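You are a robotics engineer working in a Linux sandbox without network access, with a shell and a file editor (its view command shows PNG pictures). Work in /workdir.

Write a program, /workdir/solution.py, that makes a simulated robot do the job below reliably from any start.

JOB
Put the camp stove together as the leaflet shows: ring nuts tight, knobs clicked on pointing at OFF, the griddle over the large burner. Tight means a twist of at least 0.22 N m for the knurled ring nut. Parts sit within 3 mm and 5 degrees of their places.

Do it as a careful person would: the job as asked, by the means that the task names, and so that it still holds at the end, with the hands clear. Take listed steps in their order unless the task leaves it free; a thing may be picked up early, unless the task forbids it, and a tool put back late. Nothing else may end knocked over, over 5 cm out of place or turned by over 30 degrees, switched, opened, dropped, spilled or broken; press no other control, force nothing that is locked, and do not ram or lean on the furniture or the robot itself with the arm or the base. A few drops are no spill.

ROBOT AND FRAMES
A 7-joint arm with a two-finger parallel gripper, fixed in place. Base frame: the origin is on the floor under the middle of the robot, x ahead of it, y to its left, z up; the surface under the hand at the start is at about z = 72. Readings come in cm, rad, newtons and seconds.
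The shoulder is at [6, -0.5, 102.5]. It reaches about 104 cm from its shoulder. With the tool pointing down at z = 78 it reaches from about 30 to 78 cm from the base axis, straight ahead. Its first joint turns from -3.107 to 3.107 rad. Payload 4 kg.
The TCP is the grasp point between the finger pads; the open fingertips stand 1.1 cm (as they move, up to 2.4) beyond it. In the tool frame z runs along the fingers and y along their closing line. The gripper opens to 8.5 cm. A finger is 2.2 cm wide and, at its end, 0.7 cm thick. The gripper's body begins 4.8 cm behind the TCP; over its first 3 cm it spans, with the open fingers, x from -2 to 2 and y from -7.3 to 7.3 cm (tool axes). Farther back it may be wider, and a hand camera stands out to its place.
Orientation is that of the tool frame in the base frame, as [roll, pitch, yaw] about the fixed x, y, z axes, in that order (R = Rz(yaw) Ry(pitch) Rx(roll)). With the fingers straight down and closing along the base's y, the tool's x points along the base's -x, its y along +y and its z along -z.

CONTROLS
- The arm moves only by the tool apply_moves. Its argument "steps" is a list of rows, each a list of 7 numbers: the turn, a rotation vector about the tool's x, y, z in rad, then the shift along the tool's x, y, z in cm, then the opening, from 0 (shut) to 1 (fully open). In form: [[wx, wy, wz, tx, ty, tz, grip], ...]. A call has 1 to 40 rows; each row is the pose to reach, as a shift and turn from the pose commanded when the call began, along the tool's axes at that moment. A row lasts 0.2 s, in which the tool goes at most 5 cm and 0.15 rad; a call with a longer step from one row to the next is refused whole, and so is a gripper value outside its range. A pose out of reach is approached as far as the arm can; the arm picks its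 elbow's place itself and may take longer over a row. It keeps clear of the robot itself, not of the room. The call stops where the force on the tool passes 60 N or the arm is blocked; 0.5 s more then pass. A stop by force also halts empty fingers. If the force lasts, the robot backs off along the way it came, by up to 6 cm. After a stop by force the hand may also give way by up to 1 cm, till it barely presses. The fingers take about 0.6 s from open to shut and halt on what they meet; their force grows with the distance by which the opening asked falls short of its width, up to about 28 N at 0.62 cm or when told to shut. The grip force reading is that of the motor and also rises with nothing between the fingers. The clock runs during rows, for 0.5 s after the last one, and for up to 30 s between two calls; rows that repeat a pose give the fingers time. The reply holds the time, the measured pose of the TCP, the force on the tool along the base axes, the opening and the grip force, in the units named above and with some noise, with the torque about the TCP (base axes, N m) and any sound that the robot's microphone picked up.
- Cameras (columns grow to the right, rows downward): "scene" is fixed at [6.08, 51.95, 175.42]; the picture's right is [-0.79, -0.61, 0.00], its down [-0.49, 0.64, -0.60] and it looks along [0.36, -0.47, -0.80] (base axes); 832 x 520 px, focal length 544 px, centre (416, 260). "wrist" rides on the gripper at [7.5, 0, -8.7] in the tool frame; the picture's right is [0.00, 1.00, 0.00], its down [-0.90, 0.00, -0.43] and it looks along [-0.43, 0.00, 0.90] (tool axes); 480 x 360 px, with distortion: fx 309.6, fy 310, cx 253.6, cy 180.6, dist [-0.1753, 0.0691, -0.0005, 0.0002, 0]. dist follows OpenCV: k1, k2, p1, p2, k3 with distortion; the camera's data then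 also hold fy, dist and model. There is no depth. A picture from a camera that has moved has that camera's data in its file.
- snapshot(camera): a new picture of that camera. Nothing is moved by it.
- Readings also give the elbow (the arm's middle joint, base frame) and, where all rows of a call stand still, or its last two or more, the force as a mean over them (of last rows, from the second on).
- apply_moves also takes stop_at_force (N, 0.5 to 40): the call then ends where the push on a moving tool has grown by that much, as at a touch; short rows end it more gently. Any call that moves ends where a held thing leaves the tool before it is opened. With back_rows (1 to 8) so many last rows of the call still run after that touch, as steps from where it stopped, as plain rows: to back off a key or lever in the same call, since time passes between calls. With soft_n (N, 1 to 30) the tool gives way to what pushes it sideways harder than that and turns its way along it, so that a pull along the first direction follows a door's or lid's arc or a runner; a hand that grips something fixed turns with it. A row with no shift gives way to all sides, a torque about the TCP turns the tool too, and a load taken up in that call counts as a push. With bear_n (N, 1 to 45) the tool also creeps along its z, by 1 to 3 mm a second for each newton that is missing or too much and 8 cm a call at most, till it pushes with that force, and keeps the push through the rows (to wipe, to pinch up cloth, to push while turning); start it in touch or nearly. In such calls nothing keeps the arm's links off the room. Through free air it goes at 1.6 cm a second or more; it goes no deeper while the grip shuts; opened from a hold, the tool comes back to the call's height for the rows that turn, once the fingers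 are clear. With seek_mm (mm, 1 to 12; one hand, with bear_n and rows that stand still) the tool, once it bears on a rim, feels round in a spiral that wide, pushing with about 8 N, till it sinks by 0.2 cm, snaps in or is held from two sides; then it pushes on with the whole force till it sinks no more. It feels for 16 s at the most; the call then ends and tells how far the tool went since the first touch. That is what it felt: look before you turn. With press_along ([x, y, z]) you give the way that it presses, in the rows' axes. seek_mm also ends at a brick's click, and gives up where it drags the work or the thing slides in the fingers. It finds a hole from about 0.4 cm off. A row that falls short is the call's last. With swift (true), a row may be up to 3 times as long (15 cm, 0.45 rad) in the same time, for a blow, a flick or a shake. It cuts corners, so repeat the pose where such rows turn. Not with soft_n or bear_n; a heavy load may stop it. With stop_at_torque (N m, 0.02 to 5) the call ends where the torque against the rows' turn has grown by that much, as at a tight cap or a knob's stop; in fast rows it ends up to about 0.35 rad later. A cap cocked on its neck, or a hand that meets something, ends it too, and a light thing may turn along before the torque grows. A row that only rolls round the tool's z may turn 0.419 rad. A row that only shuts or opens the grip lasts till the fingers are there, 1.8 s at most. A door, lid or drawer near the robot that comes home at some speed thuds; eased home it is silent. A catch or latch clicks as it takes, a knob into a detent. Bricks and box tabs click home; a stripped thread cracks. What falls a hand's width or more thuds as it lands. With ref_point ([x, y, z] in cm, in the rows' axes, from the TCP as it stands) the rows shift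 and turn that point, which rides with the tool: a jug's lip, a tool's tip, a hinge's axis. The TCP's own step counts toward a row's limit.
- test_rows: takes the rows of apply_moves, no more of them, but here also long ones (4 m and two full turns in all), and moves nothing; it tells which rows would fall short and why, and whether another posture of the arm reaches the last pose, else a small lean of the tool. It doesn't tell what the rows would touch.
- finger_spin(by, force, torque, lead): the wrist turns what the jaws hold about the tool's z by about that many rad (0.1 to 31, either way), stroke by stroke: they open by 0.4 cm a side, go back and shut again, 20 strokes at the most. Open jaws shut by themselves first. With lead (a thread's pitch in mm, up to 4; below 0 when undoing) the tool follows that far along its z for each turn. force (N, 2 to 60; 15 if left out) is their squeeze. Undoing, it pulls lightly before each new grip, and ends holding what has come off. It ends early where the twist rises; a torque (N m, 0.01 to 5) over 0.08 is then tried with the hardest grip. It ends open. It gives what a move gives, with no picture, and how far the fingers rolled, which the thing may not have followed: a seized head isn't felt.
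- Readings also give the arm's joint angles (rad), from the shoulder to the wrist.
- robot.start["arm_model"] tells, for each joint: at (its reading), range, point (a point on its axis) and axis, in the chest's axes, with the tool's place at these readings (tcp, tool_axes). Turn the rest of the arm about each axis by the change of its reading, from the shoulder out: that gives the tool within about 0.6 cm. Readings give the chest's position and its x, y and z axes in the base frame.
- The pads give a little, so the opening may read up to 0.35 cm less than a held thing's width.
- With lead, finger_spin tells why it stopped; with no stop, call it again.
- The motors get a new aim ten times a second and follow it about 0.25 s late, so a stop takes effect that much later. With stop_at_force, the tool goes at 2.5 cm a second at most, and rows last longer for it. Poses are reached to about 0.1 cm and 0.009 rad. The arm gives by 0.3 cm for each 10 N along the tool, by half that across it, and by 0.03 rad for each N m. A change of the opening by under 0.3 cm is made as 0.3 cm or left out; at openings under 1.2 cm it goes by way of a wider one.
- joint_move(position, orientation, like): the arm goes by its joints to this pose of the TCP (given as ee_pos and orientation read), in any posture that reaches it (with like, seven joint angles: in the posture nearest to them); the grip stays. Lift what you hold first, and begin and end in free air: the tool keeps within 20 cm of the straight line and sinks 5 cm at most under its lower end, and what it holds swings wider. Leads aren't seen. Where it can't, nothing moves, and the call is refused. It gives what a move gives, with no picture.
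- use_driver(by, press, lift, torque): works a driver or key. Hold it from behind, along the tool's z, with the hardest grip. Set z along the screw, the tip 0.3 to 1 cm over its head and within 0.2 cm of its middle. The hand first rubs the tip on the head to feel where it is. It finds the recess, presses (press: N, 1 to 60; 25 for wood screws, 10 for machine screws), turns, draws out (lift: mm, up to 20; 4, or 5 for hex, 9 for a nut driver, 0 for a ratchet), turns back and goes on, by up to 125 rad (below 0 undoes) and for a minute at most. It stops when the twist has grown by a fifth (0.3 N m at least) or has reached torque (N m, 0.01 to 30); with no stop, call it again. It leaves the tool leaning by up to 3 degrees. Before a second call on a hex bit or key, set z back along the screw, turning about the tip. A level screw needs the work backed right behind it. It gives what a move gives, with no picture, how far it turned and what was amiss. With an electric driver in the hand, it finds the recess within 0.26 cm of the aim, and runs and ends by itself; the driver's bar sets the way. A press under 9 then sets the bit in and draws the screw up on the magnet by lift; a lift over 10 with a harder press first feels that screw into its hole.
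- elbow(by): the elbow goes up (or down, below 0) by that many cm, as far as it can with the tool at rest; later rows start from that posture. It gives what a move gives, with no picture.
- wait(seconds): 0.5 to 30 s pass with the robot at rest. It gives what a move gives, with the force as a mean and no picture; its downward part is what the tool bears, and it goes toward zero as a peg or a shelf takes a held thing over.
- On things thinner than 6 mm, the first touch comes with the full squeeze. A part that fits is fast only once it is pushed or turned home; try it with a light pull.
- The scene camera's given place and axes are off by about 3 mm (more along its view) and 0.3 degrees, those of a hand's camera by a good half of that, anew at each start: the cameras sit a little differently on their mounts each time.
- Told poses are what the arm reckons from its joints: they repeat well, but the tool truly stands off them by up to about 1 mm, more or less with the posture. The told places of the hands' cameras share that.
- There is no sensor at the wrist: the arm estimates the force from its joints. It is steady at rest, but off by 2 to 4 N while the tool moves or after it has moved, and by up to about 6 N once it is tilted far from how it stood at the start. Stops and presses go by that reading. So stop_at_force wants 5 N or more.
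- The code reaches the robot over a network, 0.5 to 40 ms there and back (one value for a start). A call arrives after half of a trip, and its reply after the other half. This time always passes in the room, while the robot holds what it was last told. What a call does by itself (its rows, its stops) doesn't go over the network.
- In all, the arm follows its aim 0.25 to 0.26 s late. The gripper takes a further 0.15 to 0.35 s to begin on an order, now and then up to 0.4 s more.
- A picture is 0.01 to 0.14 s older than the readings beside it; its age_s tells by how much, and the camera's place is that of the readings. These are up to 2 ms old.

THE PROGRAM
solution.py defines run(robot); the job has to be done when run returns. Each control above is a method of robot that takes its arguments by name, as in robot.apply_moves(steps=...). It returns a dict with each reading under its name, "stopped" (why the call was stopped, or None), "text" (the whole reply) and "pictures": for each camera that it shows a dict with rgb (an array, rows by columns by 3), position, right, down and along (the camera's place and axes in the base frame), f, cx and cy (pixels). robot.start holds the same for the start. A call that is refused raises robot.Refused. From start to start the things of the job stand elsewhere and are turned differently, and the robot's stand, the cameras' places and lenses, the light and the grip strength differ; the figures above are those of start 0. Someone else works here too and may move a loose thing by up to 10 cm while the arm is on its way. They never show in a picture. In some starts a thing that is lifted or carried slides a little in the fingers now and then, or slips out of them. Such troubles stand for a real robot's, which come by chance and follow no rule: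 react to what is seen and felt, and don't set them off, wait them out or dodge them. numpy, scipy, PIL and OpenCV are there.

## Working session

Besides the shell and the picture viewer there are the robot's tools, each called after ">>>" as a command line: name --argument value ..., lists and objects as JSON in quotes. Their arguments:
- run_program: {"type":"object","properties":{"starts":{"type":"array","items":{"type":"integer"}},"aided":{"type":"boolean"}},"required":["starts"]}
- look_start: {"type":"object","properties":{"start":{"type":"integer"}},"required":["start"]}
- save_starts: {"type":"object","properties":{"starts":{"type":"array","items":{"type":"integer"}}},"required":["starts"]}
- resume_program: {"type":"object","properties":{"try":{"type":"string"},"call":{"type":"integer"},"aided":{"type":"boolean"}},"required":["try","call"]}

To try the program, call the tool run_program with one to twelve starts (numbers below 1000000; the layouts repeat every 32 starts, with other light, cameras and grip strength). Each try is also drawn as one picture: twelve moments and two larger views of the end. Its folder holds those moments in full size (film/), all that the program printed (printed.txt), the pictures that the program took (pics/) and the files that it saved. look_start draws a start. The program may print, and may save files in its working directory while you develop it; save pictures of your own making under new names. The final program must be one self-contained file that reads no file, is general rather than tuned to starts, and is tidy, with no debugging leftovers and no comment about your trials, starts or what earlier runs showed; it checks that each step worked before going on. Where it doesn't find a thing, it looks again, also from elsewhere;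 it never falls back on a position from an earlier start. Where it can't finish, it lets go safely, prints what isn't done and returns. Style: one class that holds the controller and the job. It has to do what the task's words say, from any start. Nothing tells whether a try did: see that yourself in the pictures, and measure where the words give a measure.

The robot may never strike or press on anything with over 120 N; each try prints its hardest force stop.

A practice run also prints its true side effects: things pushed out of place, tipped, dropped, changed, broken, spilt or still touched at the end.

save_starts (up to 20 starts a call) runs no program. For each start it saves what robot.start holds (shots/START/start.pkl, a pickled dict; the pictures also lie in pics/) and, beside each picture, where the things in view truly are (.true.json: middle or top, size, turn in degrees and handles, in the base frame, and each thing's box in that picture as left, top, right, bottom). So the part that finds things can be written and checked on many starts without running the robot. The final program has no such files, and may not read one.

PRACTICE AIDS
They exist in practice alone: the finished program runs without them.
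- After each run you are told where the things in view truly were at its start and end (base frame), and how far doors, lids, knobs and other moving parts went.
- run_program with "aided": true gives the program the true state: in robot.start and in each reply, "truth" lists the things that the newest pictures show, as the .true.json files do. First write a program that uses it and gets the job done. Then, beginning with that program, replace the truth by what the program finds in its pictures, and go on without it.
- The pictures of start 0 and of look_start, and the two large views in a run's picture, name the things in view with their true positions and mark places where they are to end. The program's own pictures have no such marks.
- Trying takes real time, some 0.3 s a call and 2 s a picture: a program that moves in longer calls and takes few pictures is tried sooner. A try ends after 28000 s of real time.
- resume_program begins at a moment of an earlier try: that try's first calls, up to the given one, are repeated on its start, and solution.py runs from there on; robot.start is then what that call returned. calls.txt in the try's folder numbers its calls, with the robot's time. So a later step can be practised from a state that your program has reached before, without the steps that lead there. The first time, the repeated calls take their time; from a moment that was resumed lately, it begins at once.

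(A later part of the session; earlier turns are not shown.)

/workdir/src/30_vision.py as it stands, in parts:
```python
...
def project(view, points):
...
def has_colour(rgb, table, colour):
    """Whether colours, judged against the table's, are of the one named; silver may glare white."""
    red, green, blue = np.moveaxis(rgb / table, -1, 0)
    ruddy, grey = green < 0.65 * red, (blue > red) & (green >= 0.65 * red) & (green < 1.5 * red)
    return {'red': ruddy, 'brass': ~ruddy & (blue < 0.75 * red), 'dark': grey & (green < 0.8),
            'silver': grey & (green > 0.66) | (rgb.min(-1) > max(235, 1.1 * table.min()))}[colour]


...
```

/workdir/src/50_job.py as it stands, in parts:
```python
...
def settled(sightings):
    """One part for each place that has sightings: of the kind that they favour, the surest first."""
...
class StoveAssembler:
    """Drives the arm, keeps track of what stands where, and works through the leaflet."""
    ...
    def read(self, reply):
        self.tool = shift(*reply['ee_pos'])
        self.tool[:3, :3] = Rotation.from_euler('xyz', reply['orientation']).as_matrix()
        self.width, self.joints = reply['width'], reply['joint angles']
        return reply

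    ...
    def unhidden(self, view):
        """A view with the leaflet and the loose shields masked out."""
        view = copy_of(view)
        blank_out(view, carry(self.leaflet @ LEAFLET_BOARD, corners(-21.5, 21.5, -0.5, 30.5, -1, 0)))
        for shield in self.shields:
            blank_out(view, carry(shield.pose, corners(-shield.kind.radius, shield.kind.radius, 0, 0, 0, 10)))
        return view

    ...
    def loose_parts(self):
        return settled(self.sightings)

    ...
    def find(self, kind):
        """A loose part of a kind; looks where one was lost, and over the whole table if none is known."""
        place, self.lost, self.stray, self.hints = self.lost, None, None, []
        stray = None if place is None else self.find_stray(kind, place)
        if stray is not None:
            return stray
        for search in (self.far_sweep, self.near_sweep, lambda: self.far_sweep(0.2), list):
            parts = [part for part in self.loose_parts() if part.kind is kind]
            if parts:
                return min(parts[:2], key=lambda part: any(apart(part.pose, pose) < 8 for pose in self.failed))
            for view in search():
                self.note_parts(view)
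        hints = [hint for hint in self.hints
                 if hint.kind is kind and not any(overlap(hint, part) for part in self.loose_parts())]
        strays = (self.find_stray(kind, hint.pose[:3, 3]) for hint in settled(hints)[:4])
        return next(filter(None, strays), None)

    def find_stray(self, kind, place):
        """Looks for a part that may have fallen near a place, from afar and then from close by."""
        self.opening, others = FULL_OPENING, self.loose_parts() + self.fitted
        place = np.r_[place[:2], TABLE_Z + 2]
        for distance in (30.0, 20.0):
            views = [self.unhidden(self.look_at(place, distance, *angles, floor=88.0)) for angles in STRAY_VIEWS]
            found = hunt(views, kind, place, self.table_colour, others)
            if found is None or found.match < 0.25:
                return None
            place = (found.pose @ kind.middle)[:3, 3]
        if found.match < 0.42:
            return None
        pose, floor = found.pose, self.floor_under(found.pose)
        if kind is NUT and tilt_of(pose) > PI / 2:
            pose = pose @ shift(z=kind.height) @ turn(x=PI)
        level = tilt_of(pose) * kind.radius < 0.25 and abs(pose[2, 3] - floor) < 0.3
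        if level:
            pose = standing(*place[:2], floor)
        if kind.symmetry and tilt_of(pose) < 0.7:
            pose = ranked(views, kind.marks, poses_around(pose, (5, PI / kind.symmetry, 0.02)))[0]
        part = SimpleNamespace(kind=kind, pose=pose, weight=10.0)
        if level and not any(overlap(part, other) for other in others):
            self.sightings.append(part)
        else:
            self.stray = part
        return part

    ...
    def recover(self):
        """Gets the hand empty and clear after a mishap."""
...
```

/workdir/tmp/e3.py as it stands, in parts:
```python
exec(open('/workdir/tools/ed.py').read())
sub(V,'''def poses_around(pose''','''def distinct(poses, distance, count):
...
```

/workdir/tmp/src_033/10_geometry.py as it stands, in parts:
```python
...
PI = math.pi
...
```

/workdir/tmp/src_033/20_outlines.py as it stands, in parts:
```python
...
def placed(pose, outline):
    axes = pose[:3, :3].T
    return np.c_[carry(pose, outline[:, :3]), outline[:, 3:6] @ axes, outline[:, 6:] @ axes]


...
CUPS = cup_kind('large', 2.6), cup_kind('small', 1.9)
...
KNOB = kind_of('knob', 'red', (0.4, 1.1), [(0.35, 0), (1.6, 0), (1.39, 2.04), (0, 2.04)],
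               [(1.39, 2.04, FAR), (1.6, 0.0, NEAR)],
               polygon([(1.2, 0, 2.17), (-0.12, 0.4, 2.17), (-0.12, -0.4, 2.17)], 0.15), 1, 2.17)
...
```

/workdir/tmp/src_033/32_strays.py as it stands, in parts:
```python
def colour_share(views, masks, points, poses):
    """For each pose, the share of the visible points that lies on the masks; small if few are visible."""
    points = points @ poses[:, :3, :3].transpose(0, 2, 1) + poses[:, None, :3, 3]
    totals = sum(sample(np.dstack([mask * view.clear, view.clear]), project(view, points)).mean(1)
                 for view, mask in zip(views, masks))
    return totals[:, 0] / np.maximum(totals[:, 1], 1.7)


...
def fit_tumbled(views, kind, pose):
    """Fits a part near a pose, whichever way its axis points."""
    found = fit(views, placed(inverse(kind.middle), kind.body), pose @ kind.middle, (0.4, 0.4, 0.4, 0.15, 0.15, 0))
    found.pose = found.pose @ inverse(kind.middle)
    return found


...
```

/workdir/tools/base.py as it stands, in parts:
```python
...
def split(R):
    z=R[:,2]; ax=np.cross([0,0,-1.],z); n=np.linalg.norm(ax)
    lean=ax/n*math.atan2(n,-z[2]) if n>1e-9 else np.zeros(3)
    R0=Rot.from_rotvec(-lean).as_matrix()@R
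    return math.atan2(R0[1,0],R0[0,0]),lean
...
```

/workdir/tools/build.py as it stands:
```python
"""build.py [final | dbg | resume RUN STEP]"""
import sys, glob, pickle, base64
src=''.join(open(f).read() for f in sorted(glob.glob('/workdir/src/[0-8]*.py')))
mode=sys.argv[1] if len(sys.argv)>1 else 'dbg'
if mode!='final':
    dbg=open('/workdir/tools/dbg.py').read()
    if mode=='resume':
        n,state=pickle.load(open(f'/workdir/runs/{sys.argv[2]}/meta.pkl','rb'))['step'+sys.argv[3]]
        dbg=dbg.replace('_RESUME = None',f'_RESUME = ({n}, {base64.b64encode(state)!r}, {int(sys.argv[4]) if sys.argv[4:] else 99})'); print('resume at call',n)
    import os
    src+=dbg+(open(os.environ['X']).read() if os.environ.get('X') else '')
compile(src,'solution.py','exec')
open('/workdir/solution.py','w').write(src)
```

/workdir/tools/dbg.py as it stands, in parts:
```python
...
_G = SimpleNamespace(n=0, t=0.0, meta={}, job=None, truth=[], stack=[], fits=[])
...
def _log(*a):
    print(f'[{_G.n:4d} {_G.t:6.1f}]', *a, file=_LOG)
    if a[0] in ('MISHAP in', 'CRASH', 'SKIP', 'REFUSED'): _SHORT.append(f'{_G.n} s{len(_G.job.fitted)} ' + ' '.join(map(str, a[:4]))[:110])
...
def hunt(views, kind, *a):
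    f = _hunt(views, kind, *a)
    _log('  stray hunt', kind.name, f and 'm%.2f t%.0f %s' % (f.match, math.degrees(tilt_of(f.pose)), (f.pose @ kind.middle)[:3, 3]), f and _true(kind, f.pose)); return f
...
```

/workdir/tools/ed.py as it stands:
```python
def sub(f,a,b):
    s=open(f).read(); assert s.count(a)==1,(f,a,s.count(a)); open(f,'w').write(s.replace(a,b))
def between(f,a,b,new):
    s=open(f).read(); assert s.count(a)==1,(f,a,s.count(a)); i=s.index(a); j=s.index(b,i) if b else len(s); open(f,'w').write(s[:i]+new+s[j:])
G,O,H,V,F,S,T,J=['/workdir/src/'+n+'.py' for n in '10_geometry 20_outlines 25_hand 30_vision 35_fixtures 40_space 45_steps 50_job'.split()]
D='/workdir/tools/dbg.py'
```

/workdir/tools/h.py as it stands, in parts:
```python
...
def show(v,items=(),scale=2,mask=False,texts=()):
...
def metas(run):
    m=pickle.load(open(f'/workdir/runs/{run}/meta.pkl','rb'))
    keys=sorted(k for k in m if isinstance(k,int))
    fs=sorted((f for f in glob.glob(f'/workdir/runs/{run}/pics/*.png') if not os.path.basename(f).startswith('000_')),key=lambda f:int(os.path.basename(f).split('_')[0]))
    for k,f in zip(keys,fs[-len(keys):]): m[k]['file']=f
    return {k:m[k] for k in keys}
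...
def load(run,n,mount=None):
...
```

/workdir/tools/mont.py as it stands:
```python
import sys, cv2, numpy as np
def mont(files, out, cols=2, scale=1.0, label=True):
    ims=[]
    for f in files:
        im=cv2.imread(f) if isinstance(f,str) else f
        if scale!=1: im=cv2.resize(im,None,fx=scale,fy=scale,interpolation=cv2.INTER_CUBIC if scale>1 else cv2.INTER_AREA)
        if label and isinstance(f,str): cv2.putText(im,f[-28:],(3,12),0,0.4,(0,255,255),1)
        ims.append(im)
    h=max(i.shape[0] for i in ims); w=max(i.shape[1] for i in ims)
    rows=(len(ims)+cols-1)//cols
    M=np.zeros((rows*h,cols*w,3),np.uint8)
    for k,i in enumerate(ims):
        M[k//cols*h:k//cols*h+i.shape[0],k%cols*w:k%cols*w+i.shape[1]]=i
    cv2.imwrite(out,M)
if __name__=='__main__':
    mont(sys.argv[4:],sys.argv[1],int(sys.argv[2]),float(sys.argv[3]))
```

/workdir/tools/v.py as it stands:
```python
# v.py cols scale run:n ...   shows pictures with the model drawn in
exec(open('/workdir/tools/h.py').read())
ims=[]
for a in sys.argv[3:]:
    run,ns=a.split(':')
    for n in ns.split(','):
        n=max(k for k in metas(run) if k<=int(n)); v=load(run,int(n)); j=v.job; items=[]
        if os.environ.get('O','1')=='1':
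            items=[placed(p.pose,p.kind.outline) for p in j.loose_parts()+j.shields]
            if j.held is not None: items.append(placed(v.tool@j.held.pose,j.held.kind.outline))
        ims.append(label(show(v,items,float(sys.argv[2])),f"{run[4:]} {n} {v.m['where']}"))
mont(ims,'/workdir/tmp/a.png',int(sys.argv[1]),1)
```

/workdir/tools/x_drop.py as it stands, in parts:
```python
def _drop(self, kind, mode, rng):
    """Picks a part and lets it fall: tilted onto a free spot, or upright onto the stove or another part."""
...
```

```bash
cd /workdir && cat tools/x_e2e.py tools/x_sup.py; cat > tmp/e.py <<'E'
exec(open('/workdir/tools/ed.py').read())
sub(J,'''        strays = (self.find_stray(kind, hint.pose[:3, 3]) for hint in settled(hints)[:4])
        return next(filter(None, strays), None)
''','''        places = [*(hint.pose for hint in settled(hints)[:4]), self.stove, self.rack]
        return next(filter(None, (self.find_stray(kind, pose[:3, 3]) for pose in places)), None)
''')
E
python3 tmp/e.py
```

```text
_SKIP = True
_G.pending = None
_orig, _find = StoveAssembler.fit_part, StoveAssembler.find
def _fp3(self, step):
    rng = np.random.default_rng(int(abs(self.stove[0, 3]) * 10) + len(self.fitted)); kind = step.kind
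    if kind.family != 'shield' and rng.random() < _P_DROP:
        mode = [170, 170, 100, 100, 'stove', 'part'][rng.integers(6)] if kind.family in WALLS else ['stove', 'part'][rng.integers(2)]
        try:
            _G.pending = _drop(self, kind, mode, rng); _log('DROP', kind.name, mode, _G.pending)
        except (RuntimeError, TypeError, AttributeError, ValueError) as e:
            _log('DROP FAILED', kind.name, mode, e)
            if self.held is not None: self.recover(); _G.pending = self.lost
    return _orig(self, step)
def _find2(self, kind):
    if _G.pending is not None: self.lost, _G.pending = _G.pending, None
    return _find(self, kind)
StoveAssembler.fit_part, StoveAssembler.find = _fp3, _find2
_P_DROP = 0.6

def _fp2(self, step):
    part = self.find(SUPPORT)
    def tips(x, z, pitch, yaw0=0.0, w=0.45, op=2.4):
        return [grasp_of(carry(turn(z=yaw), np.array([x, 0, z])), 0.0, w, op, yaw + yaw0, math.radians(pitch)) for yaw in ALL_YAWS[::6]]
    def two(z, pitch=0):
        return [grasp_of(carry(turn(z=yaw + PI / 4), np.array([-3.5, 0, z])), 0.0, 7.6, 8.5, yaw + PI / 4, math.radians(pitch)) for yaw in ALL_YAWS[::6]]
    V = dict(A=tips(-4.35, 4.8, 0), B=tips(-4.2, 5.5, 0), C=tips(-4.15, 6.0, 0), D=tips(-4.3, 5.4, 20), E=tips(-4.3, 5.4, 40), E2=tips(-4.1, 5.0, 40),
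             F=tips(4.5, 5.5, 45), G=two(3.5), G2=two(5.0), H=tips(-4.12, 5.8, 0, PI / 2, 2.0, 3.0))
    global grasps_for
    for name, G in V.items():
        grasps_for = lambda part: G
        try:
            self.failed = []
            self.pick(part); goal = part.pose @ self.held.grasp.pose
            self.move(lifted(self.aim, [6.0])[0], 2.0); out = []
            for _ in range(3):
                self.look()
                t = min((t for t in _G.truth if 'support' in t['name']), key=lambda t: np.hypot(*(np.array(t['centre'][:2]) - part.pose[:2, 3])))
                out.append(t['tilt']); self.read(self.robot.wait(seconds=6))
            print(name, out, self.width, _pol(goal))
            self.press_down(goal, 6.0, 0.1); self.let_go(); self.move(backed(self.aim, [6.0])[0])
            part.pose = shift(*t['centre'][:2], 72) @ turn(z=yaw_of(part.pose)); v = self.look_at(part.pose[:3, 3], 30, 0, 0)
            part = min((p for p in self.note_parts(v) if p.kind is SUPPORT), key=lambda p: apart(p.pose, part.pose)); self.forget(part)
        except RuntimeError as e:
            print(name, e); self.recover()
StoveAssembler.fit_part = _fp2
```

```bash
cd /workdir && cat tools/x_drop.py
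```

```text
def _drop(self, kind, mode, rng):
    """Picks a part and lets it fall: tilted onto a free spot, or upright onto the stove or another part."""
    global grasps_for
    normal = grasps_for
    self.failed = []; self.lost = None
    part = self.find(kind)
    if mode in (170, 100):
        low = WALLS[kind.family][0]; w = 2.92 if kind is KNOB else 2 * kind.radius
        G = []
        for yaw, p in itertools.product(ALL_YAWS, np.radians(np.arange(30, 75, 5) if mode > 100 else (35, 45, 55))):
            g = tip_grasp((0, 0, low), low - LOWEST_TIP, w, 2 * kind.radius + 1.4, yaw, p); g.cost = -4 * p; g.p = p; G.append(g)
        grasps_for = lambda part: G
    try: self.pick(part)
    finally: grasps_for = normal
    g = self.held.grasp
    solids = self.solids()
    if mode in (170, 100):
        spots = [shift(*around_arm(r, a, TABLE_Z)) for r in np.arange(44, 73, 4) for a in np.arange(-1.3, 1.31, 0.08)]
        spots = sorted((s for s in spots if inside(self.table, s[:3, 3]) > 12), key=lambda s: -clearance(s, np.array([[0, 0, 1, 6.0]]), solids))[:12]
        best = None
        for back in np.radians(np.arange(min(mode - math.degrees(g.p), 75), 10, -5)):
            P = np.array([s @ tool_pose(y, -back) for s in spots for y in ALL_YAWS])
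            sp = np.vstack([hand_spheres(g.opening), [[*carry(self.held.pose, UP * kind.height / 2), kind.radius]]])
            P[:, 2, 3] += TABLE_Z + 1.0 - lowest(P, sp)
            c = pose_costs(P, g.opening, solids, TABLE_Z) + [0.02 * apart(p, self.tool) for p in P] + 0.5 * np.maximum(4 - reach_margin(P), 0)
            if c.min() < 3.5: best = P[c.argmin()]; break
        self.travel(lifted(best, [5.0])[0]); self.move(best, 1.0)
    else:
        if mode == 'stove': at = self.stove @ shift(rng.uniform(-14, 14), rng.uniform(-9, 9), 6.5 if len(self.fitted) < 11 else 9.0)
        else:
            others = [p for p in self.loose_parts() if 40 < np.hypot(*(p.pose[:3, 3] - SHOULDER)[:2]) < 70]
            o = others[rng.integers(len(others))]; a = rng.uniform(0, 7); d = rng.uniform(0.5, 1.0) * (o.kind.radius + 0.6 * kind.radius)
            at = o.pose @ shift(d * math.cos(a), d * math.sin(a), 9.0)
        P = np.array([at @ turn(z=y) @ inverse(self.held.pose) for y in ALL_YAWS])
        self.travel(P[pose_costs(P, g.opening, solids, TABLE_Z).argmin()])
    place = self.let_go()[:3, 3]; self.move(backed(self.aim, [5.0])[0], 2.0)
    return place
def _nearest(kind, place):
    key = {'ring nut': 'nut'}.get(kind.name, kind.name)
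    return min((t for t in _G.truth if key in t['name']), key=lambda t: np.hypot(*(np.array(t['centre'][:2]) - place[:2])), default=None)
```

```bash
cd /workdir && cat tools/x_drop.py > tools/x_face.py && cat >> tools/x_face.py <<'E'

_SKIP = True
_all = leaflet_steps()
leaflet_steps = lambda: [_all[12], _all[13], _all[2], _all[5]]
_G.pending = None; _G.force = False
_orig, _find, _wall, _put = StoveAssembler.fit_part, StoveAssembler.find, wall_grasps, StoveAssembler.work_on
def wall_grasps(kind, tilt):
    G = _wall(kind, tilt)
    if 0.7 < tilt < PI - 0.7 and _G.force:
        _G.force = False; _G.left = 3
    if 0.7 < tilt < PI - 0.7 and _G.left:
        return G[:48]
    return G
_G.left = 0
_sdn = StoveAssembler.set_down
def _sd2(self):
    _G.left = 0; return _sdn(self)
def _wo(self, step, part):
    if step.kind is not KNOB and part is not self.stray: return True
    return _put(self, step, part)
def _fp3(self, step):
    rng = np.random.default_rng(0); kind = step.kind
    try:
        _G.pending = _drop(self, kind, 100, rng); _log('DROP', kind.name, _G.pending); _G.force = True
    except (RuntimeError, TypeError, AttributeError, ValueError) as e:
        _log('DROP FAILED', kind.name, e)
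        if self.held is not None: self.recover(); _G.pending = self.lost
    return _orig(self, step)
def _find2(self, kind):
    if _G.pending is not None: self.lost, _G.pending = _G.pending, None
    return _find(self, kind)
StoveAssembler.fit_part, StoveAssembler.find, StoveAssembler.set_down, StoveAssembler.work_on = _fp3, _find2, _sd2, _wo
E
X=tools/x_face.py python3 tools/build.py dbg
```

```text
(no output)
```

>>> run_program --starts '[156,3]' --aided true

```text
start 156: the program ran to its end; ended at 664 s after 302 calls; force stops 0; side effects: none; picture: runs/036_start156/film.png
truly, at the start (base frame, cm): camp stove body middle [35.6, -19.5, 75.9], turned -137.0 degrees; drip bowl middle [9.5, -64.1, 72.7], turned -52.0 degrees; large burner cup middle [13.0, -36.6, 73.2], turned 158.0 degrees; large flame ring middle [19.7, -47.6, 72.7], turned -136.0 degrees; large burner top middle [72.2, 0.5, 72.6], turned -138.0 degrees; pan support middle [64.0, -16.6, 75.3], turned -135.0 degrees; drip bowl middle [22.3, -69.2, 72.7], turned -120.0 degrees; small burner cup middle [32.2, -53.9, 73.2], turned -141.0 degrees; small flame ring middle [28.3, -60.4, 72.7], turned -138.0 degrees; small burner top middle [-1.5, -42.4, 72.6], turned 131.0 degrees; pan support middle [81.8, -18.7, 75.3], turned -121.0 degrees; short wind shield middle [52.5, -27.2, 78.0], turned -108.0 degrees; short wind shield middle [48.0, -41.3, 78.0], turned -108.0 degrees; long wind shield middle [54.2, -35.6, 78.0], turned -108.0 degrees; pitta griddle middle [51.6, 0.8, 73.8], turned -135.0 degrees; knurled ring nut middle [13.7, -27.3, 72.5], turned -123.0 degrees
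truly, at the end (base frame, cm): camp stove body middle [35.6, -19.5, 75.9], turned -137.0 degrees; drip bowl middle [9.5, -64.1, 72.7], turned -52.0 degrees; large burner cup middle [13.0, -36.6, 73.2], turned 158.0 degrees; large flame ring middle [19.7, -47.6, 72.7], turned -136.0 degrees; large burner top middle [72.2, 0.5, 72.6], turned -138.0 degrees; pan support middle [64.0, -16.6, 75.3], turned -135.0 degrees; drip bowl middle [22.3, -69.2, 72.7], turned -120.0 degrees; small burner cup middle [29.6, -51.0, 73.2], turned -42.0 degrees; small flame ring middle [28.3, -60.4, 72.7], turned -138.0 degrees; small burner top middle [-1.5, -42.4, 72.6], turned 131.0 degrees; pan support middle [81.8, -18.7, 75.3], turned -121.0 degrees; short wind shield middle [52.5, -27.2, 78.0], turned -108.0 degrees; short wind shield middle [48.0, -41.3, 78.0], turned -108.0 degrees; long wind shield middle [54.2, -35.6, 78.0], turned -108.0 degrees; pitta griddle middle [51.6, 0.8, 73.8], turned -135.0 degrees; knurled ring nut middle [13.7, -27.3, 72.5], turned -123.0 degrees
55 s0 MISHAP in pick : a move was stopped: stopped in row 5: the held thing left the tool; the commanded pose is now
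79 s0 MISHAP in pick/confirm : the knob is not where it was
fitted 4, 2 notes

start 3: the program ran to its end; ended at 1250 s after 544 calls; force stops 0; side effects: none; picture: runs/036_start3/film.png
truly, at the start (base frame, cm): camp stove body middle [44.6, 5.0, 75.9], turned -90.0 degrees; drip bowl middle [60.0, -18.3, 72.7], turned -74.0 degrees; large burner cup middle [33.8, -38.1, 73.2], turned 125.0 degrees; large flame ring middle [41.4, -26.4, 72.7], turned -92.0 degrees; large burner top middle [32.8, 30.7, 72.6], turned 122.0 degrees; pan support middle [65.7, 27.1, 75.3], turned 131.0 degrees; drip bowl middle [60.6, -33.9, 72.7], turned 9.0 degrees; small burner cup middle [51.1, -38.0, 73.2], turned 167.0 degrees; small flame ring middle [50.6, -30.7, 72.7], turned 149.0 degrees; small burner top middle [31.1, -25.7, 72.6], turned -10.0 degrees; pan support middle [48.8, 50.4, 75.3], turned 7.0 degrees; short wind shield middle [63.1, 10.4, 78.0], turned -91.0 degrees; short wind shield middle [62.9, -4.4, 78.0], turned -91.0 degrees; long wind shield middle [67.2, 2.9, 78.0], turned -91.0 degrees; pitta griddle middle [44.6, 28.4, 73.8], turned -88.0 degrees; knurled ring nut middle [41.4, -15.3, 72.5], turned 28.0 degrees
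truly, at the end (base frame, cm): camp stove body middle [44.6, 5.0, 75.9], turned -90.0 degrees; drip bowl middle [60.0, -18.3, 72.7], turned -74.0 degrees; large burner cup middle [33.8, -38.1, 73.2], turned 125.0 degrees; large flame ring middle [41.4, -26.4, 72.7], turned -92.0 degrees; large burner top middle [32.8, 30.7, 72.6], turned 122.0 degrees; pan support middle [65.7, 27.1, 75.3], turned 131.0 degrees; drip bowl middle [60.6, -33.9, 72.7], turned 9.0 degrees; small burner cup middle [77.3, -6.4, 73.7], turned -108.0 degrees; small flame ring middle [50.6, -30.7, 72.7], turned 149.0 degrees; small burner top middle [31.1, -25.7, 72.6], turned -10.0 degrees; pan support middle [48.8, 50.4, 75.3], turned 7.0 degrees; short wind shield middle [63.1, 10.4, 78.0], turned -91.0 degrees; short wind shield middle [62.9, -4.4, 78.0], turned -91.0 degrees; long wind shield middle [67.2, 2.9, 78.0], turned -91.0 degrees; pitta griddle middle [44.6, 28.4, 73.8], turned -88.0 degrees; knurled ring nut middle [41.4, -15.3, 72.5], turned 28.0 degrees
462 s3 MISHAP in pick/plan : there is no way to take the small burner cup
464 s3 MISHAP in pick/plan : there is no way to take the small burner cup
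fitted 4, 2 notes
```

```bash
cd /workdir && for r in 156 3; do grep -v "elbow\|OUT OF\|confirm\|  plan\|hold\|follow" runs/036_start$r/log.txt | sed -n '8,$p' | cut -c1-170; done
```

```text
[  46  101.2] survey cpu 50 stove [ 35.25 -19.21  77.  ] -137.3 mount [ 0.21  0.06 -0.03] [ 0.2  0.2 -0.2] rack [ 52.49 -34.61] -108 leaflet [ 37.52 -66.12] -136
[  46  101.2]     15 [('knob', 64.5, 11.5), ('knob', 7.9, -53.1), ('drip bowl', 22.2, -69.2), ('ring nut', 24.0, -37.5), ('large flame ring', 19.7, -47.6), ('small flame 
[  55  126.9] SLIP knob tool [64.47, 9.68, 76.5] since grip 1.5 moved [-0.03 -0.02  2.03]
[  55  126.9] STOP apply_moves stopped in row 5: the held thing left the tool; the commanded pose is now the measured one w 1.99 F [-0.1, 1.0, -0.9]
[  55  126.9] MISHAP in pick : a move was stopped: stopped in row 5: the held thing left the tool; the commanded pose is now the measured one | ['m0.91 s0.84 [-0.04 -0.03
[  55  126.9]    last stopped in row 5: the held thing left the tool; the commanded pose is now the measured one F [-0.1, 1.0, -0.9] T [0.03, 0.02, 0.13] w 1.99 miss [ 0.
[  55  126.9] DROP FAILED knob a move was stopped: stopped in row 5: the held thing left the tool; the commanded pose is now the measured one
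[  56  128.4] STEP 0 knob
[  65  147.7]   stray hunt knob m0.59 t3 [64.35 11.43 73.13] 
[  75  176.3]   stray hunt knob m0.70 t0 [64.34 11.45 73.02] 
[  79  183.7]    last None F [0.6, -0.3, 1.6] T [0.09, 0.07, 0.17] w 4.63 miss [-0.03 -0.01  0.07] [-0.1 -0.1  0. ] q [0.091, 0.962, -0.202, 1.257, 0.206, 0.942, 1.662]
[  90  202.1]   picked w 3.0 [0.79, 0.84] vs plan [ 0.04  0.05 -0.03] [ 0.  -0.   0.7] free [ 0.01 -0.03 -0.09] [ 0.9 -0.2 -0. ]
[  96  214.5]   press 6.0 gap 0.16 xy [-0.02  0.01] stopped [0.7, -0.5, 1.4]
[  98  217.0] HEARD snap put_on/snap_on/press_down
[  98  217.0]   press 28.0 gap 0.02 xy [ 0.01 -0.01] stopped [0.9, -0.7, 2.4]
[ 122  259.9]   picked w 2.95 [0.93, 0.93] vs plan [0.03 0.01 0.  ] [-0.   0.   0.1] free [ 0.   -0.01  0.04] [0.2 0.1 0.1]
[ 126  270.9] DROP knob [65.47  5.66 74.77]
[ 126  270.9] STEP 1 knob
[ 135  291.3]   stray hunt knob m0.69 t0 [65.1   3.75 73.02] 
[ 144  318.2]   stray hunt knob m0.62 t0 [65.08  3.78 73.02] 
[ 153  332.9]   picked w 3.0 [0.8, 0.84] vs plan [ 0.03 -0.07 -0.05] [ 0.2 -0.   0.5] free [-0.03 -0.02 -0.09] [ 0.8 -0.3 -0. ]
[ 159  344.6]   press 6.0 gap 0.13 xy [ 0.04 -0.01] stopped [0.8, -0.3, 2.0]
[ 161  346.9] HEARD snap put_on/snap_on/press_down
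[ 161  346.9]   press 28.0 gap 0.04 xy [ 0.   -0.01] stopped [0.8, -0.4, 2.2]
[ 173  363.1]   picked w 3.41 [0.8, 0.8] vs plan [ 0.06 -0.04  0.07] [-0.2  0.2  0.2] free [-0.01 -0.01  0.02] [-0.4  0.4  0.2]
[ 177  374.7] DROP ring nut [ 36.67 -41.39  74.78]
[ 177  374.7] STEP 2 ring nut
[ 187  396.5]   stray hunt ring nut m0.86 t0 [ 38.29 -40.09  72.55] TRUE d[-24.59  12.79  -0.05] tilt 0 yaw -123.0/0
[ 197  427.5]   stray hunt ring nut m0.84 t0 [ 38.28 -40.11  72.55] TRUE d[-24.58  12.81  -0.05] tilt 0 yaw -123.0/0
[ 206  443.5]   picked w 3.72 [0.67, 0.74] vs plan [-0.04  0.06 -0.  ] [ 3.8  2.2 -3.3] free [ 0.06  0.   -0.07] [-0.7 -1.  -1.1]
[ 210  454.1] DROP small burner cup [ 31.5  -48.87  75.08]
[ 210  454.1] STEP 3 small burner cup
[ 220  475.2]   stray hunt small burner cup m0.51 t78 [ 31.8  -49.92  73.74] TRUE d[-0.    0.02 -0.04] tilt 75 yaw 3.0/5
[ 231  506.6]   stray hunt small burner cup m0.53 t76 [ 31.74 -49.95  73.75] TRUE d[ 0.06  0.05 -0.05] tilt 75 yaw 3.0/-2
[ 244  525.0]   picked w 2.47 [0.43] vs plan [ 1.12 -0.37  0.15] [ 0.1 -0.  -5.7] free [-0.  0.  0.] [ 0.  0. -0.]
[ 244  525.0]   rest r55 az-62 roll0.13 lean[-0. -0.] part tilt 90 cpu 0.3
[ 247  531.6]   press 6.0 gap 0.78 xy [ 0.04 -0.  ] stopped [0.8, 0.1, 1.7]
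[ 257  550.0]   stray hunt small burner cup m0.55 t76 [ 32.19 -48.54  73.69] TRUE d[0.01 0.04 0.01] tilt 75 yaw 81.0/5
[ 267  580.6]   stray hunt small burner cup m0.53 t76 [ 32.18 -48.49  73.83] TRUE d[ 0.02 -0.01 -0.13] tilt 75 yaw 81.0/4
[ 276  595.7]   picked w 3.77 [0.48] vs plan [-0.49 -0.39 -0.9 ] [ 0.8 -1.9  0. ] free [0. 0. 0.] [-0.  0. -0.]
[ 276  595.7]   rest r57 az-65 roll0.09 lean[ 0. 10.] part tilt 0 cpu 0.3
[ 280  606.9]   press 6.0 gap -0.12 xy [0.01 0.05] no stop [0.7, -1.4, 2.2]
[ 292  628.2]   stray hunt small burner cup m0.85 t0 [ 29.51 -51.02  73.25] TRUE d[ 0.09  0.02 -0.05] tilt 0 yaw -42.0/0
[ 301  656.6]   stray hunt small burner cup m0.87 t0 [ 29.55 -51.02  73.25] TRUE d[ 0.05  0.02 -0.05] tilt 0 yaw -42.0/0
[ 302  663.6] END fitted 4 cpu 128
[  44   72.2] survey cpu 21 stove [43.94  4.96 77.  ] -90.0 mount [ 0.13 -0.01  0.04] [-0.1 -0.4 -0. ] rack [65.18  2.77] -91 leaflet [ 70.07 -35.77] -85
[  44   72.2]     15 [('large flame ring', 41.3, -26.5), ('small flame ring', 50.5, -30.7), ('ring nut', 50.7, -17.4), ('knob', 32.2, 39.4), ('large burner cup', 33.7, -3
[  54  101.9]   picked w 3.0 [0.89, 0.91] vs plan [-0.01 -0.07 -0.  ] [ 0.2 -0.2  0.7] free [0.01 0.01 0.03] [ 0.  -0.2  0.1]
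[  59  112.4] DROP knob [54.25 37.29 74.79]
[  59  112.4] STEP 0 knob
[  70  136.7]   stray hunt knob m0.57 t96 [53.14 37.06 73.49] 
[  80  166.6]   stray hunt knob m0.54 t96 [53.13 37.03 73.38] 
[  89  181.9]   picked w 2.11 [0.83] vs plan [-0.05 -0.04  0.01] [ 0. -0. -0.] free [-0.  0.  0.] [0. 0. 0.]
[  89  181.9]   rest r68 az36 roll-0.11 lean[-0. -0.] part tilt 90 cpu 0.3
[  92  188.9]   press 6.0 gap -0.11 xy [-0. -0.] no stop [0.4, 1.0, 0.8]
[ 103  209.7]   stray hunt knob m0.59 t90 [60.99 40.47 73.43] 
[ 111  234.6]   stray hunt knob m0.58 t90 [60.97 40.46 73.44] 
[ 121  255.7]   picked w 2.96 [0.93] vs plan [-0.29 -0.57 -0.16] [-3.9  1.1  0.1] free [0. 0. 0.] [ 0. -0. -0.]
[ 121  255.7]   rest r72 az40 roll-2.27 lean[ 0. 35.] part tilt 25 cpu 0.8
[ 124  264.2]   press 6.0 gap -0.06 xy [0.02 0.03] no stop [2.3, 1.0, 2.7]
[ 134  286.0]   stray hunt knob m0.69 t0 [61.07 47.11 73.02] 
[ 142  311.0]   stray hunt knob m0.73 t0 [61.08 47.11 73.02] 
[ 151  325.4]   picked w 3.0 [0.88, 0.89] vs plan [ 0.07 -0.03 -0.09] [0.2 0.1 0.1] free [-0.04  0.04 -0.08] [-0.3  0.1  0.1]
[ 157  337.6]   press 6.0 gap 0.20 xy [0.02 0.02] stopped [1.8, 0.9, 1.5]
[ 159  340.2] HEARD snap put_on/snap_on/press_down
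[ 159  340.2]   press 28.0 gap 0.07 xy [ 0.01 -0.04] stopped [1.4, 1.4, 0.0]
[ 171  359.0]   picked w 2.92 [0.83, 0.84] vs plan [ 0.03 -0.08 -0.06] [ 0.1 -0.2  0.6] free [-0.    0.01  0.03] [ 0.  -0.1  0.1]
[ 175  372.1] DROP knob [ 45.24 -45.07  74.83]
[ 175  372.1] STEP 1 knob
[ 184  392.4]   stray hunt knob m0.57 t96 [ 45.4  -46.39  73.49] 
[ 193  418.6]   stray hunt knob m0.51 t96 [ 45.41 -46.36  73.49] 
[ 202  434.0]   picked w 2.15 [0.83] vs plan [-0.05 -0.05  0.13] [ 0.   0.  -2.8] free [-0.  0. -0.] [-0. -0. -0.]
[ 202  434.0]   rest r60 az-52 roll-0.08 lean[-0. -0.] part tilt 90 cpu 0.2
[ 205  440.6]   press 6.0 gap 0.06 xy [-0.   -0.03] no stop [1.0, 1.8, 3.8]
[ 216  461.5]   stray hunt knob m0.58 t94 [ 42.18 -47.56  73.34] 
[ 225  488.0]   stray hunt knob m0.61 t95 [ 42.23 -47.51  73.47] 
[ 235  505.0]   picked w 2.96 [0.69] vs plan [ 0.55 -0.28  0.23] [-0.5 -3.5 -0.2] free [-0.  0.  0.] [ 0.  0. -0.]
[ 235  505.0]   rest r60 az-51 roll1.16 lean[-0. 36.] part tilt 0 cpu 0.3
[ 238  513.7]   press 6.0 gap 0.15 xy [ 0.03 -0.06] no stop [2.9, -2.2, 3.4]
[ 251  541.4]   stray hunt knob m0.63 t4 [ 42.65 -47.1   73.21] 
[ 260  568.1]   stray hunt knob m0.72 t0 [ 42.65 -47.12  73.02] 
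[ 269  585.1]   picked w 2.92 [0.77, 0.83] vs plan [ 0.06 -0.1  -0.  ] [-0.   0.  -0.5] free [-0.03 -0.03 -0.11] [ 1.  -0.4 -0. ]
[ 276  598.0]   press 6.0 gap 0.09 xy [-0.06 -0.01] stopped [2.0, -0.4, 1.8]
[ 278  600.6] HEARD snap put_on/snap_on/press_down
[ 278  600.6]   press 28.0 gap -0.03 xy [ 0.04 -0.02] stopped [1.9, 0.2, 1.5]
[ 290  618.1]   picked w 3.4 [0.79, 0.82] vs plan [-0.01  0.05  0.01] [ 0.3 -0.1 -0.2] free [-0.   -0.03  0.07] [-0.6  0.  -0.1]
[ 294  631.8] DROP ring nut [ 45.15 -45.08  74.74]
[ 294  631.8] STEP 2 ring nut
[ 304  653.3]   stray hunt ring nut m0.85 t0 [ 46.9  -43.31  72.55] TRUE d[-5.5  28.01 -0.05] tilt 0 yaw 28.0/0
[ 314  684.1]   stray hunt ring nut m0.85 t180 [ 46.89 -43.32  72.55] TRUE d[-5.49 28.02 -0.05] tilt 0 yaw 28.0/0
[ 324  701.8]   picked w 3.77 [0.82, 0.83] vs plan [0.   0.05 0.01] [ 1.5  0.6 -1.3] free [ 0.   -0.03  0.04] [-0.5 -0.4 -0.6]
[ 328  710.5] DROP small burner cup [ 54.68 -48.38  75.09]
[ 328  710.5] STEP 3 small burner cup
[ 338  732.5]   stray hunt small burner cup m0.45 t73 [ 55.1  -47.89  73.72] TRUE d[ 0.1  -0.11 -0.02] tilt 75 yaw 166.0/58
[ 346  759.2]   stray hunt small burner cup m0.36 t73 [ 55.06 -47.86  73.72] TRUE d[ 0.14 -0.14 -0.02] tilt 75 yaw 166.0/58
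[ 399  866.2]   stray hunt small burner cup m0.44 t73 [ 55.07 -47.85  73.72] TRUE d[ 0.13 -0.15 -0.02] tilt 75 yaw 166.0/58
[ 408  895.7]   stray hunt small burner cup m0.34 t73 [ 55.28 -47.95  73.72] TRUE d[-0.08 -0.05 -0.02] tilt 75 yaw 166.0/63
[ 416  924.4]   stray hunt small burner cup m0.26 t65 [25.47 48.97 76.24] TRUE d[ 29.73 -96.97  -2.54] tilt 75 yaw 166.0/13
[ 425  950.6]   stray hunt small burner cup None None
[ 436  976.4]   stray hunt small burner cup m0.56 t73 [ 55.04 -47.87  73.72] TRUE d[ 0.16 -0.13 -0.02] tilt 75 yaw 166.0/57
[ 446 1008.1]   stray hunt small burner cup m0.37 t73 [ 55.11 -47.86  73.72] TRUE d[ 0.09 -0.14 -0.02] tilt 75 yaw 166.0/60
[ 454 1029.3]   stray hunt small burner cup m0.47 t86 [ 87.82 -33.09  75.81] TRUE d[-32.62 -14.91  -2.11] tilt 75 yaw 166.0/20
[ 462 1051.1]   stray hunt small burner cup m0.55 t73 [ 65.99 -34.12  73.72] TRUE d[-10.79 -13.88  -0.02] tilt 75 yaw 166.0/178
[ 462 1051.1] MISHAP in pick/plan : there is no way to take the small burner cup | []
[ 462 1051.1]    last None F [0.2, 1.9, 1.3] T [0.0, 0.08, -0.37] w 8.51 miss [ 0.02 -0.06 -0.01] [-0.2 -0.1 -0.2] q [-0.297, 0.723, -0.188, 1.173, 0.405, 0.684, 0.93]
[ 464 1059.4] MISHAP in pick/plan : there is no way to take the small burner cup | []
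[ 464 1059.4]    last None F [1.1, 1.7, 2.7] T [0.06, 0.23, -0.09] w 8.51 miss [0.   0.01 0.04] [ 0.1  0.1 -0.1] q [-0.494, 0.737, 0.033, 1.464, -0.054, 0.496, 0.049]
[ 475 1077.5]   stray hunt small burner cup m0.41 t73 [ 55.08 -47.91  73.72] TRUE d[ 0.12 -0.09 -0.02] tilt 75 yaw 166.0/59
[ 483 1105.9]   stray hunt small burner cup m0.49 t76 [ 55.09 -47.96  73.78] TRUE d[ 0.11 -0.04 -0.08] tilt 75 yaw 166.0/12
[ 492 1123.0]   picked w 2.44 [0.77] vs plan [-1.14  0.01  0.04] [ 1.6 -1.7  2.9] free [-0.  0.  0.] [-0.  0. -0.]
[ 492 1123.0]   rest r71 az-5 roll1.08 lean[-2.  0.] part tilt 90 cpu 0.3
[ 496 1138.9]   press 6.0 gap 0.95 xy [-0.07  0.04] stopped [1.1, 0.6, 2.8]
[ 506 1159.5]   stray hunt small burner cup m0.44 t76 [77.18 -6.43 73.83] TRUE d[ 0.12  0.03 -0.13] tilt 75 yaw -108.0/-2
[ 514 1186.4]   stray hunt small burner cup m0.41 t73 [77.13 -6.47 73.72] TRUE d[ 0.17  0.07 -0.02] tilt 75 yaw -108.0/148
[ 544 1249.8] END fitted 4 cpu 221
```

```bash
cd /workdir && O=0 python3 tools/v.py 4 0.8 036_start3:340,342,344,346,448,450,452,454,456,458,460,462
```

```text
(no output)
```

View /workdir/tmp/a.png

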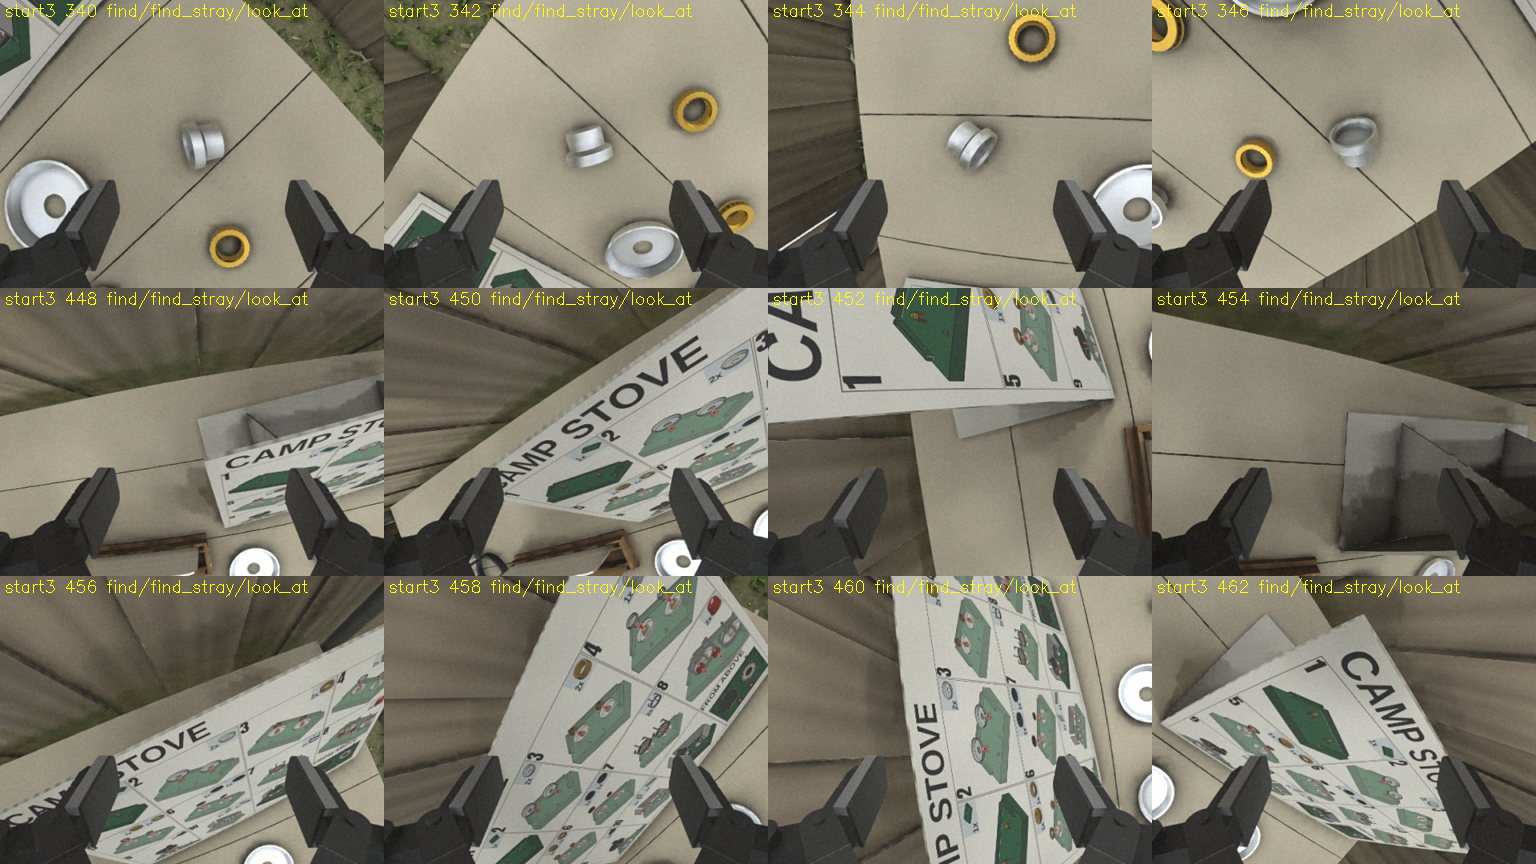

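```bash
cd /workdir && cat > tools/t33.py <<'E'
import glob,re,numpy as np
N=0
for f in sorted(glob.glob('/workdir/runs/0[2-3]*/log.txt')):
    H=[]
    for l in open(f):
        m=re.match(r'\[ *(\d+) .*stray hunt (.*) m([\d.]+) t(\d+) \[(.*?)\] *(TRUE d\[(.*?)\] tilt (\d+))?',l)
        if m: H.append((int(m[1]),m[2],float(m[3]),int(m[4]),np.array(m[5].split(),float),m[7] and np.linalg.norm(np.array(m[7].split(),float)),m[8]))
    i=0
    while i<len(H)-1:
        a,b=H[i],H[i+1]
        if a[2]<0.25 or b[0]-a[0]>13 or a[1]!=b[1]: i+=1; continue
        d=np.linalg.norm(a[4]-b[4]); N+=1
        if b[2]<0.45 or d>0.6: print(f.split('/')[-2],b[0],a[1],a[2],b[2],'t',a[3],b[3],'moved %.1f'%d,'true',b[5] and round(b[5],1),b[6], 'z',b[4][2])
        i+=2
print(N)
E
python3 tools/t33.py
```

```text
025_start13 583 pan support 0.38 0.36 t 0 0 moved 0.2 true 14.5 0 z 77.78
025_start13 641 pan support 0.26 0.34 t 0 0 moved 0.9 true 14.7 0 z 77.78
025_start13 659 pan support 0.28 0.38 t 0 0 moved 0.5 true 14.7 0 z 77.78
025_start13 677 pan support 0.26 0.25 t 15 16 moved 0.9 true 18.0 0 z 74.36
025_start15 367 small burner top 0.48 0.43 t 90 90 moved 0.4 true 0.1 90 z 74.0
027_start17 382 ring nut 0.48 0.24 t 18 90 moved 2.4 true 22.6 0 z 73.7
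027_start17 398 ring nut 0.43 0.24 t 153 90 moved 1.8 true 22.6 0 z 73.7
027_start17 414 ring nut 0.4 0.23 t 157 90 moved 1.8 true 22.2 0 z 73.7
029_start155 297 pan support 0.35 0.33 t 0 6 moved 0.4 true None None z 77.42
036_start3 346 small burner cup 0.45 0.36 t 73 73 moved 0.1 true 0.2 75 z 73.72
036_start3 408 small burner cup 0.44 0.34 t 73 73 moved 0.2 true 0.1 75 z 73.72
036_start3 446 small burner cup 0.56 0.37 t 73 73 moved 0.1 true 0.2 75 z 73.72
036_start3 462 small burner cup 0.47 0.55 t 86 73 moved 22.0 true 17.6 75 z 73.72
036_start3 514 small burner cup 0.44 0.41 t 76 73 moved 0.1 true 0.2 75 z 73.72
131
```

```bash
cd /workdir && cat > tools/t34.py <<'E'
exec(open('/workdir/tools/h.py').read())
ims=[]
for run,ns,place in (('036_start3',(340,342,344,346),(55.2,-48,74)),('036_start3',(508,510,512,514),(77.3,-6.4,74))):
    ks=[max(k for k in metas(run) if k<=n) for n in ns]
    V=[load(run,n) for n in ks]; j=V[-1].job; kind=CUPS[1]; U=[j.unhidden(v) for v in V]
    f=hunt(U,kind,np.array(place),j.table_colour,j.loose_parts())
    g=fit_tumbled(U,kind,f.pose)
    masks=[cv2.dilate(np.float32(has_colour(v.rgb+1,j.table_colour*(1,1,1.08),'silver')),np.ones((3,3))) for v in U]
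    print(f.match,g.match,g.seen,colour_share(U,masks,kind.face,f.pose[None]))
    for v in V:
        im=show(v,[placed(f.pose,kind.body)],5); u=(project(v,(f.pose@kind.middle)[:3,3])*5).astype(int)
        ims.append(im[max(u[1]-180,0):u[1]+180,max(u[0]-180,0):u[0]+180])
mont(ims,'/workdir/tmp/a.png',4,1)
E
python3 tools/t34.py
```

```text
0.37505108 0.5446109007494541 1.0 [0.8]
0.45760697 0.5790817721611482 1.0 [0.79]
```

View /workdir/tmp/a.png

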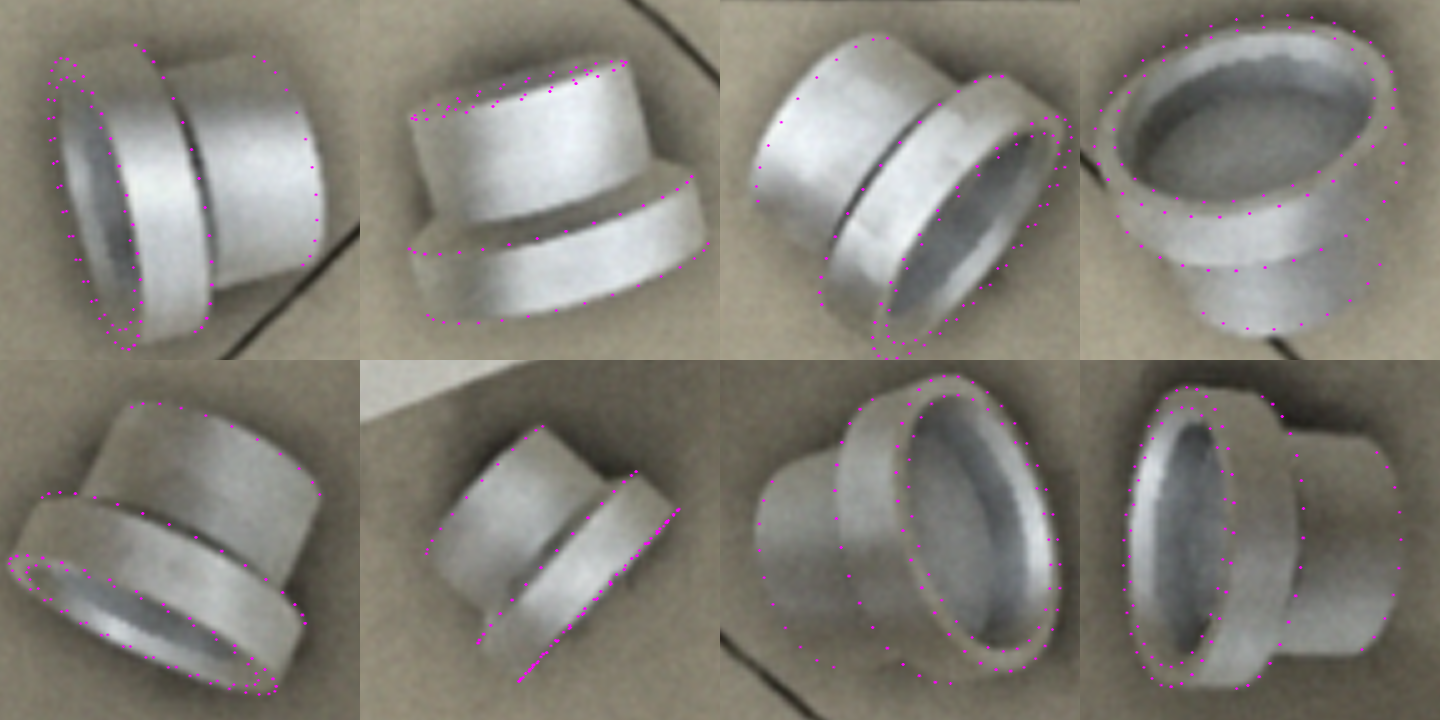

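```bash
cd /workdir && cat > tmp/e.py <<'E'
exec(open('/workdir/tools/ed.py').read())
sub(J,"for distance in (30.0, 20.0):","for distance, least in ((30.0, 0.25), (20.0, 0.3 if kind.radius < 3 else 0.42)):")
sub(J,'''found.match < 0.25:
                return None
            place = (found.pose @ kind.middle)[:3, 3]
        if found.match < 0.42:
''','''found.match < least:
                return None
            before, place = place, (found.pose @ kind.middle)[:3, 3]
        if np.linalg.norm(place - before) > 1.5:
''')
sub(J,"from afar and then from close by.","from afar and from close by; both must agree.")
E
python3 tmp/e.py && python3 tools/build.py dbg
```

```text
(no output)
```

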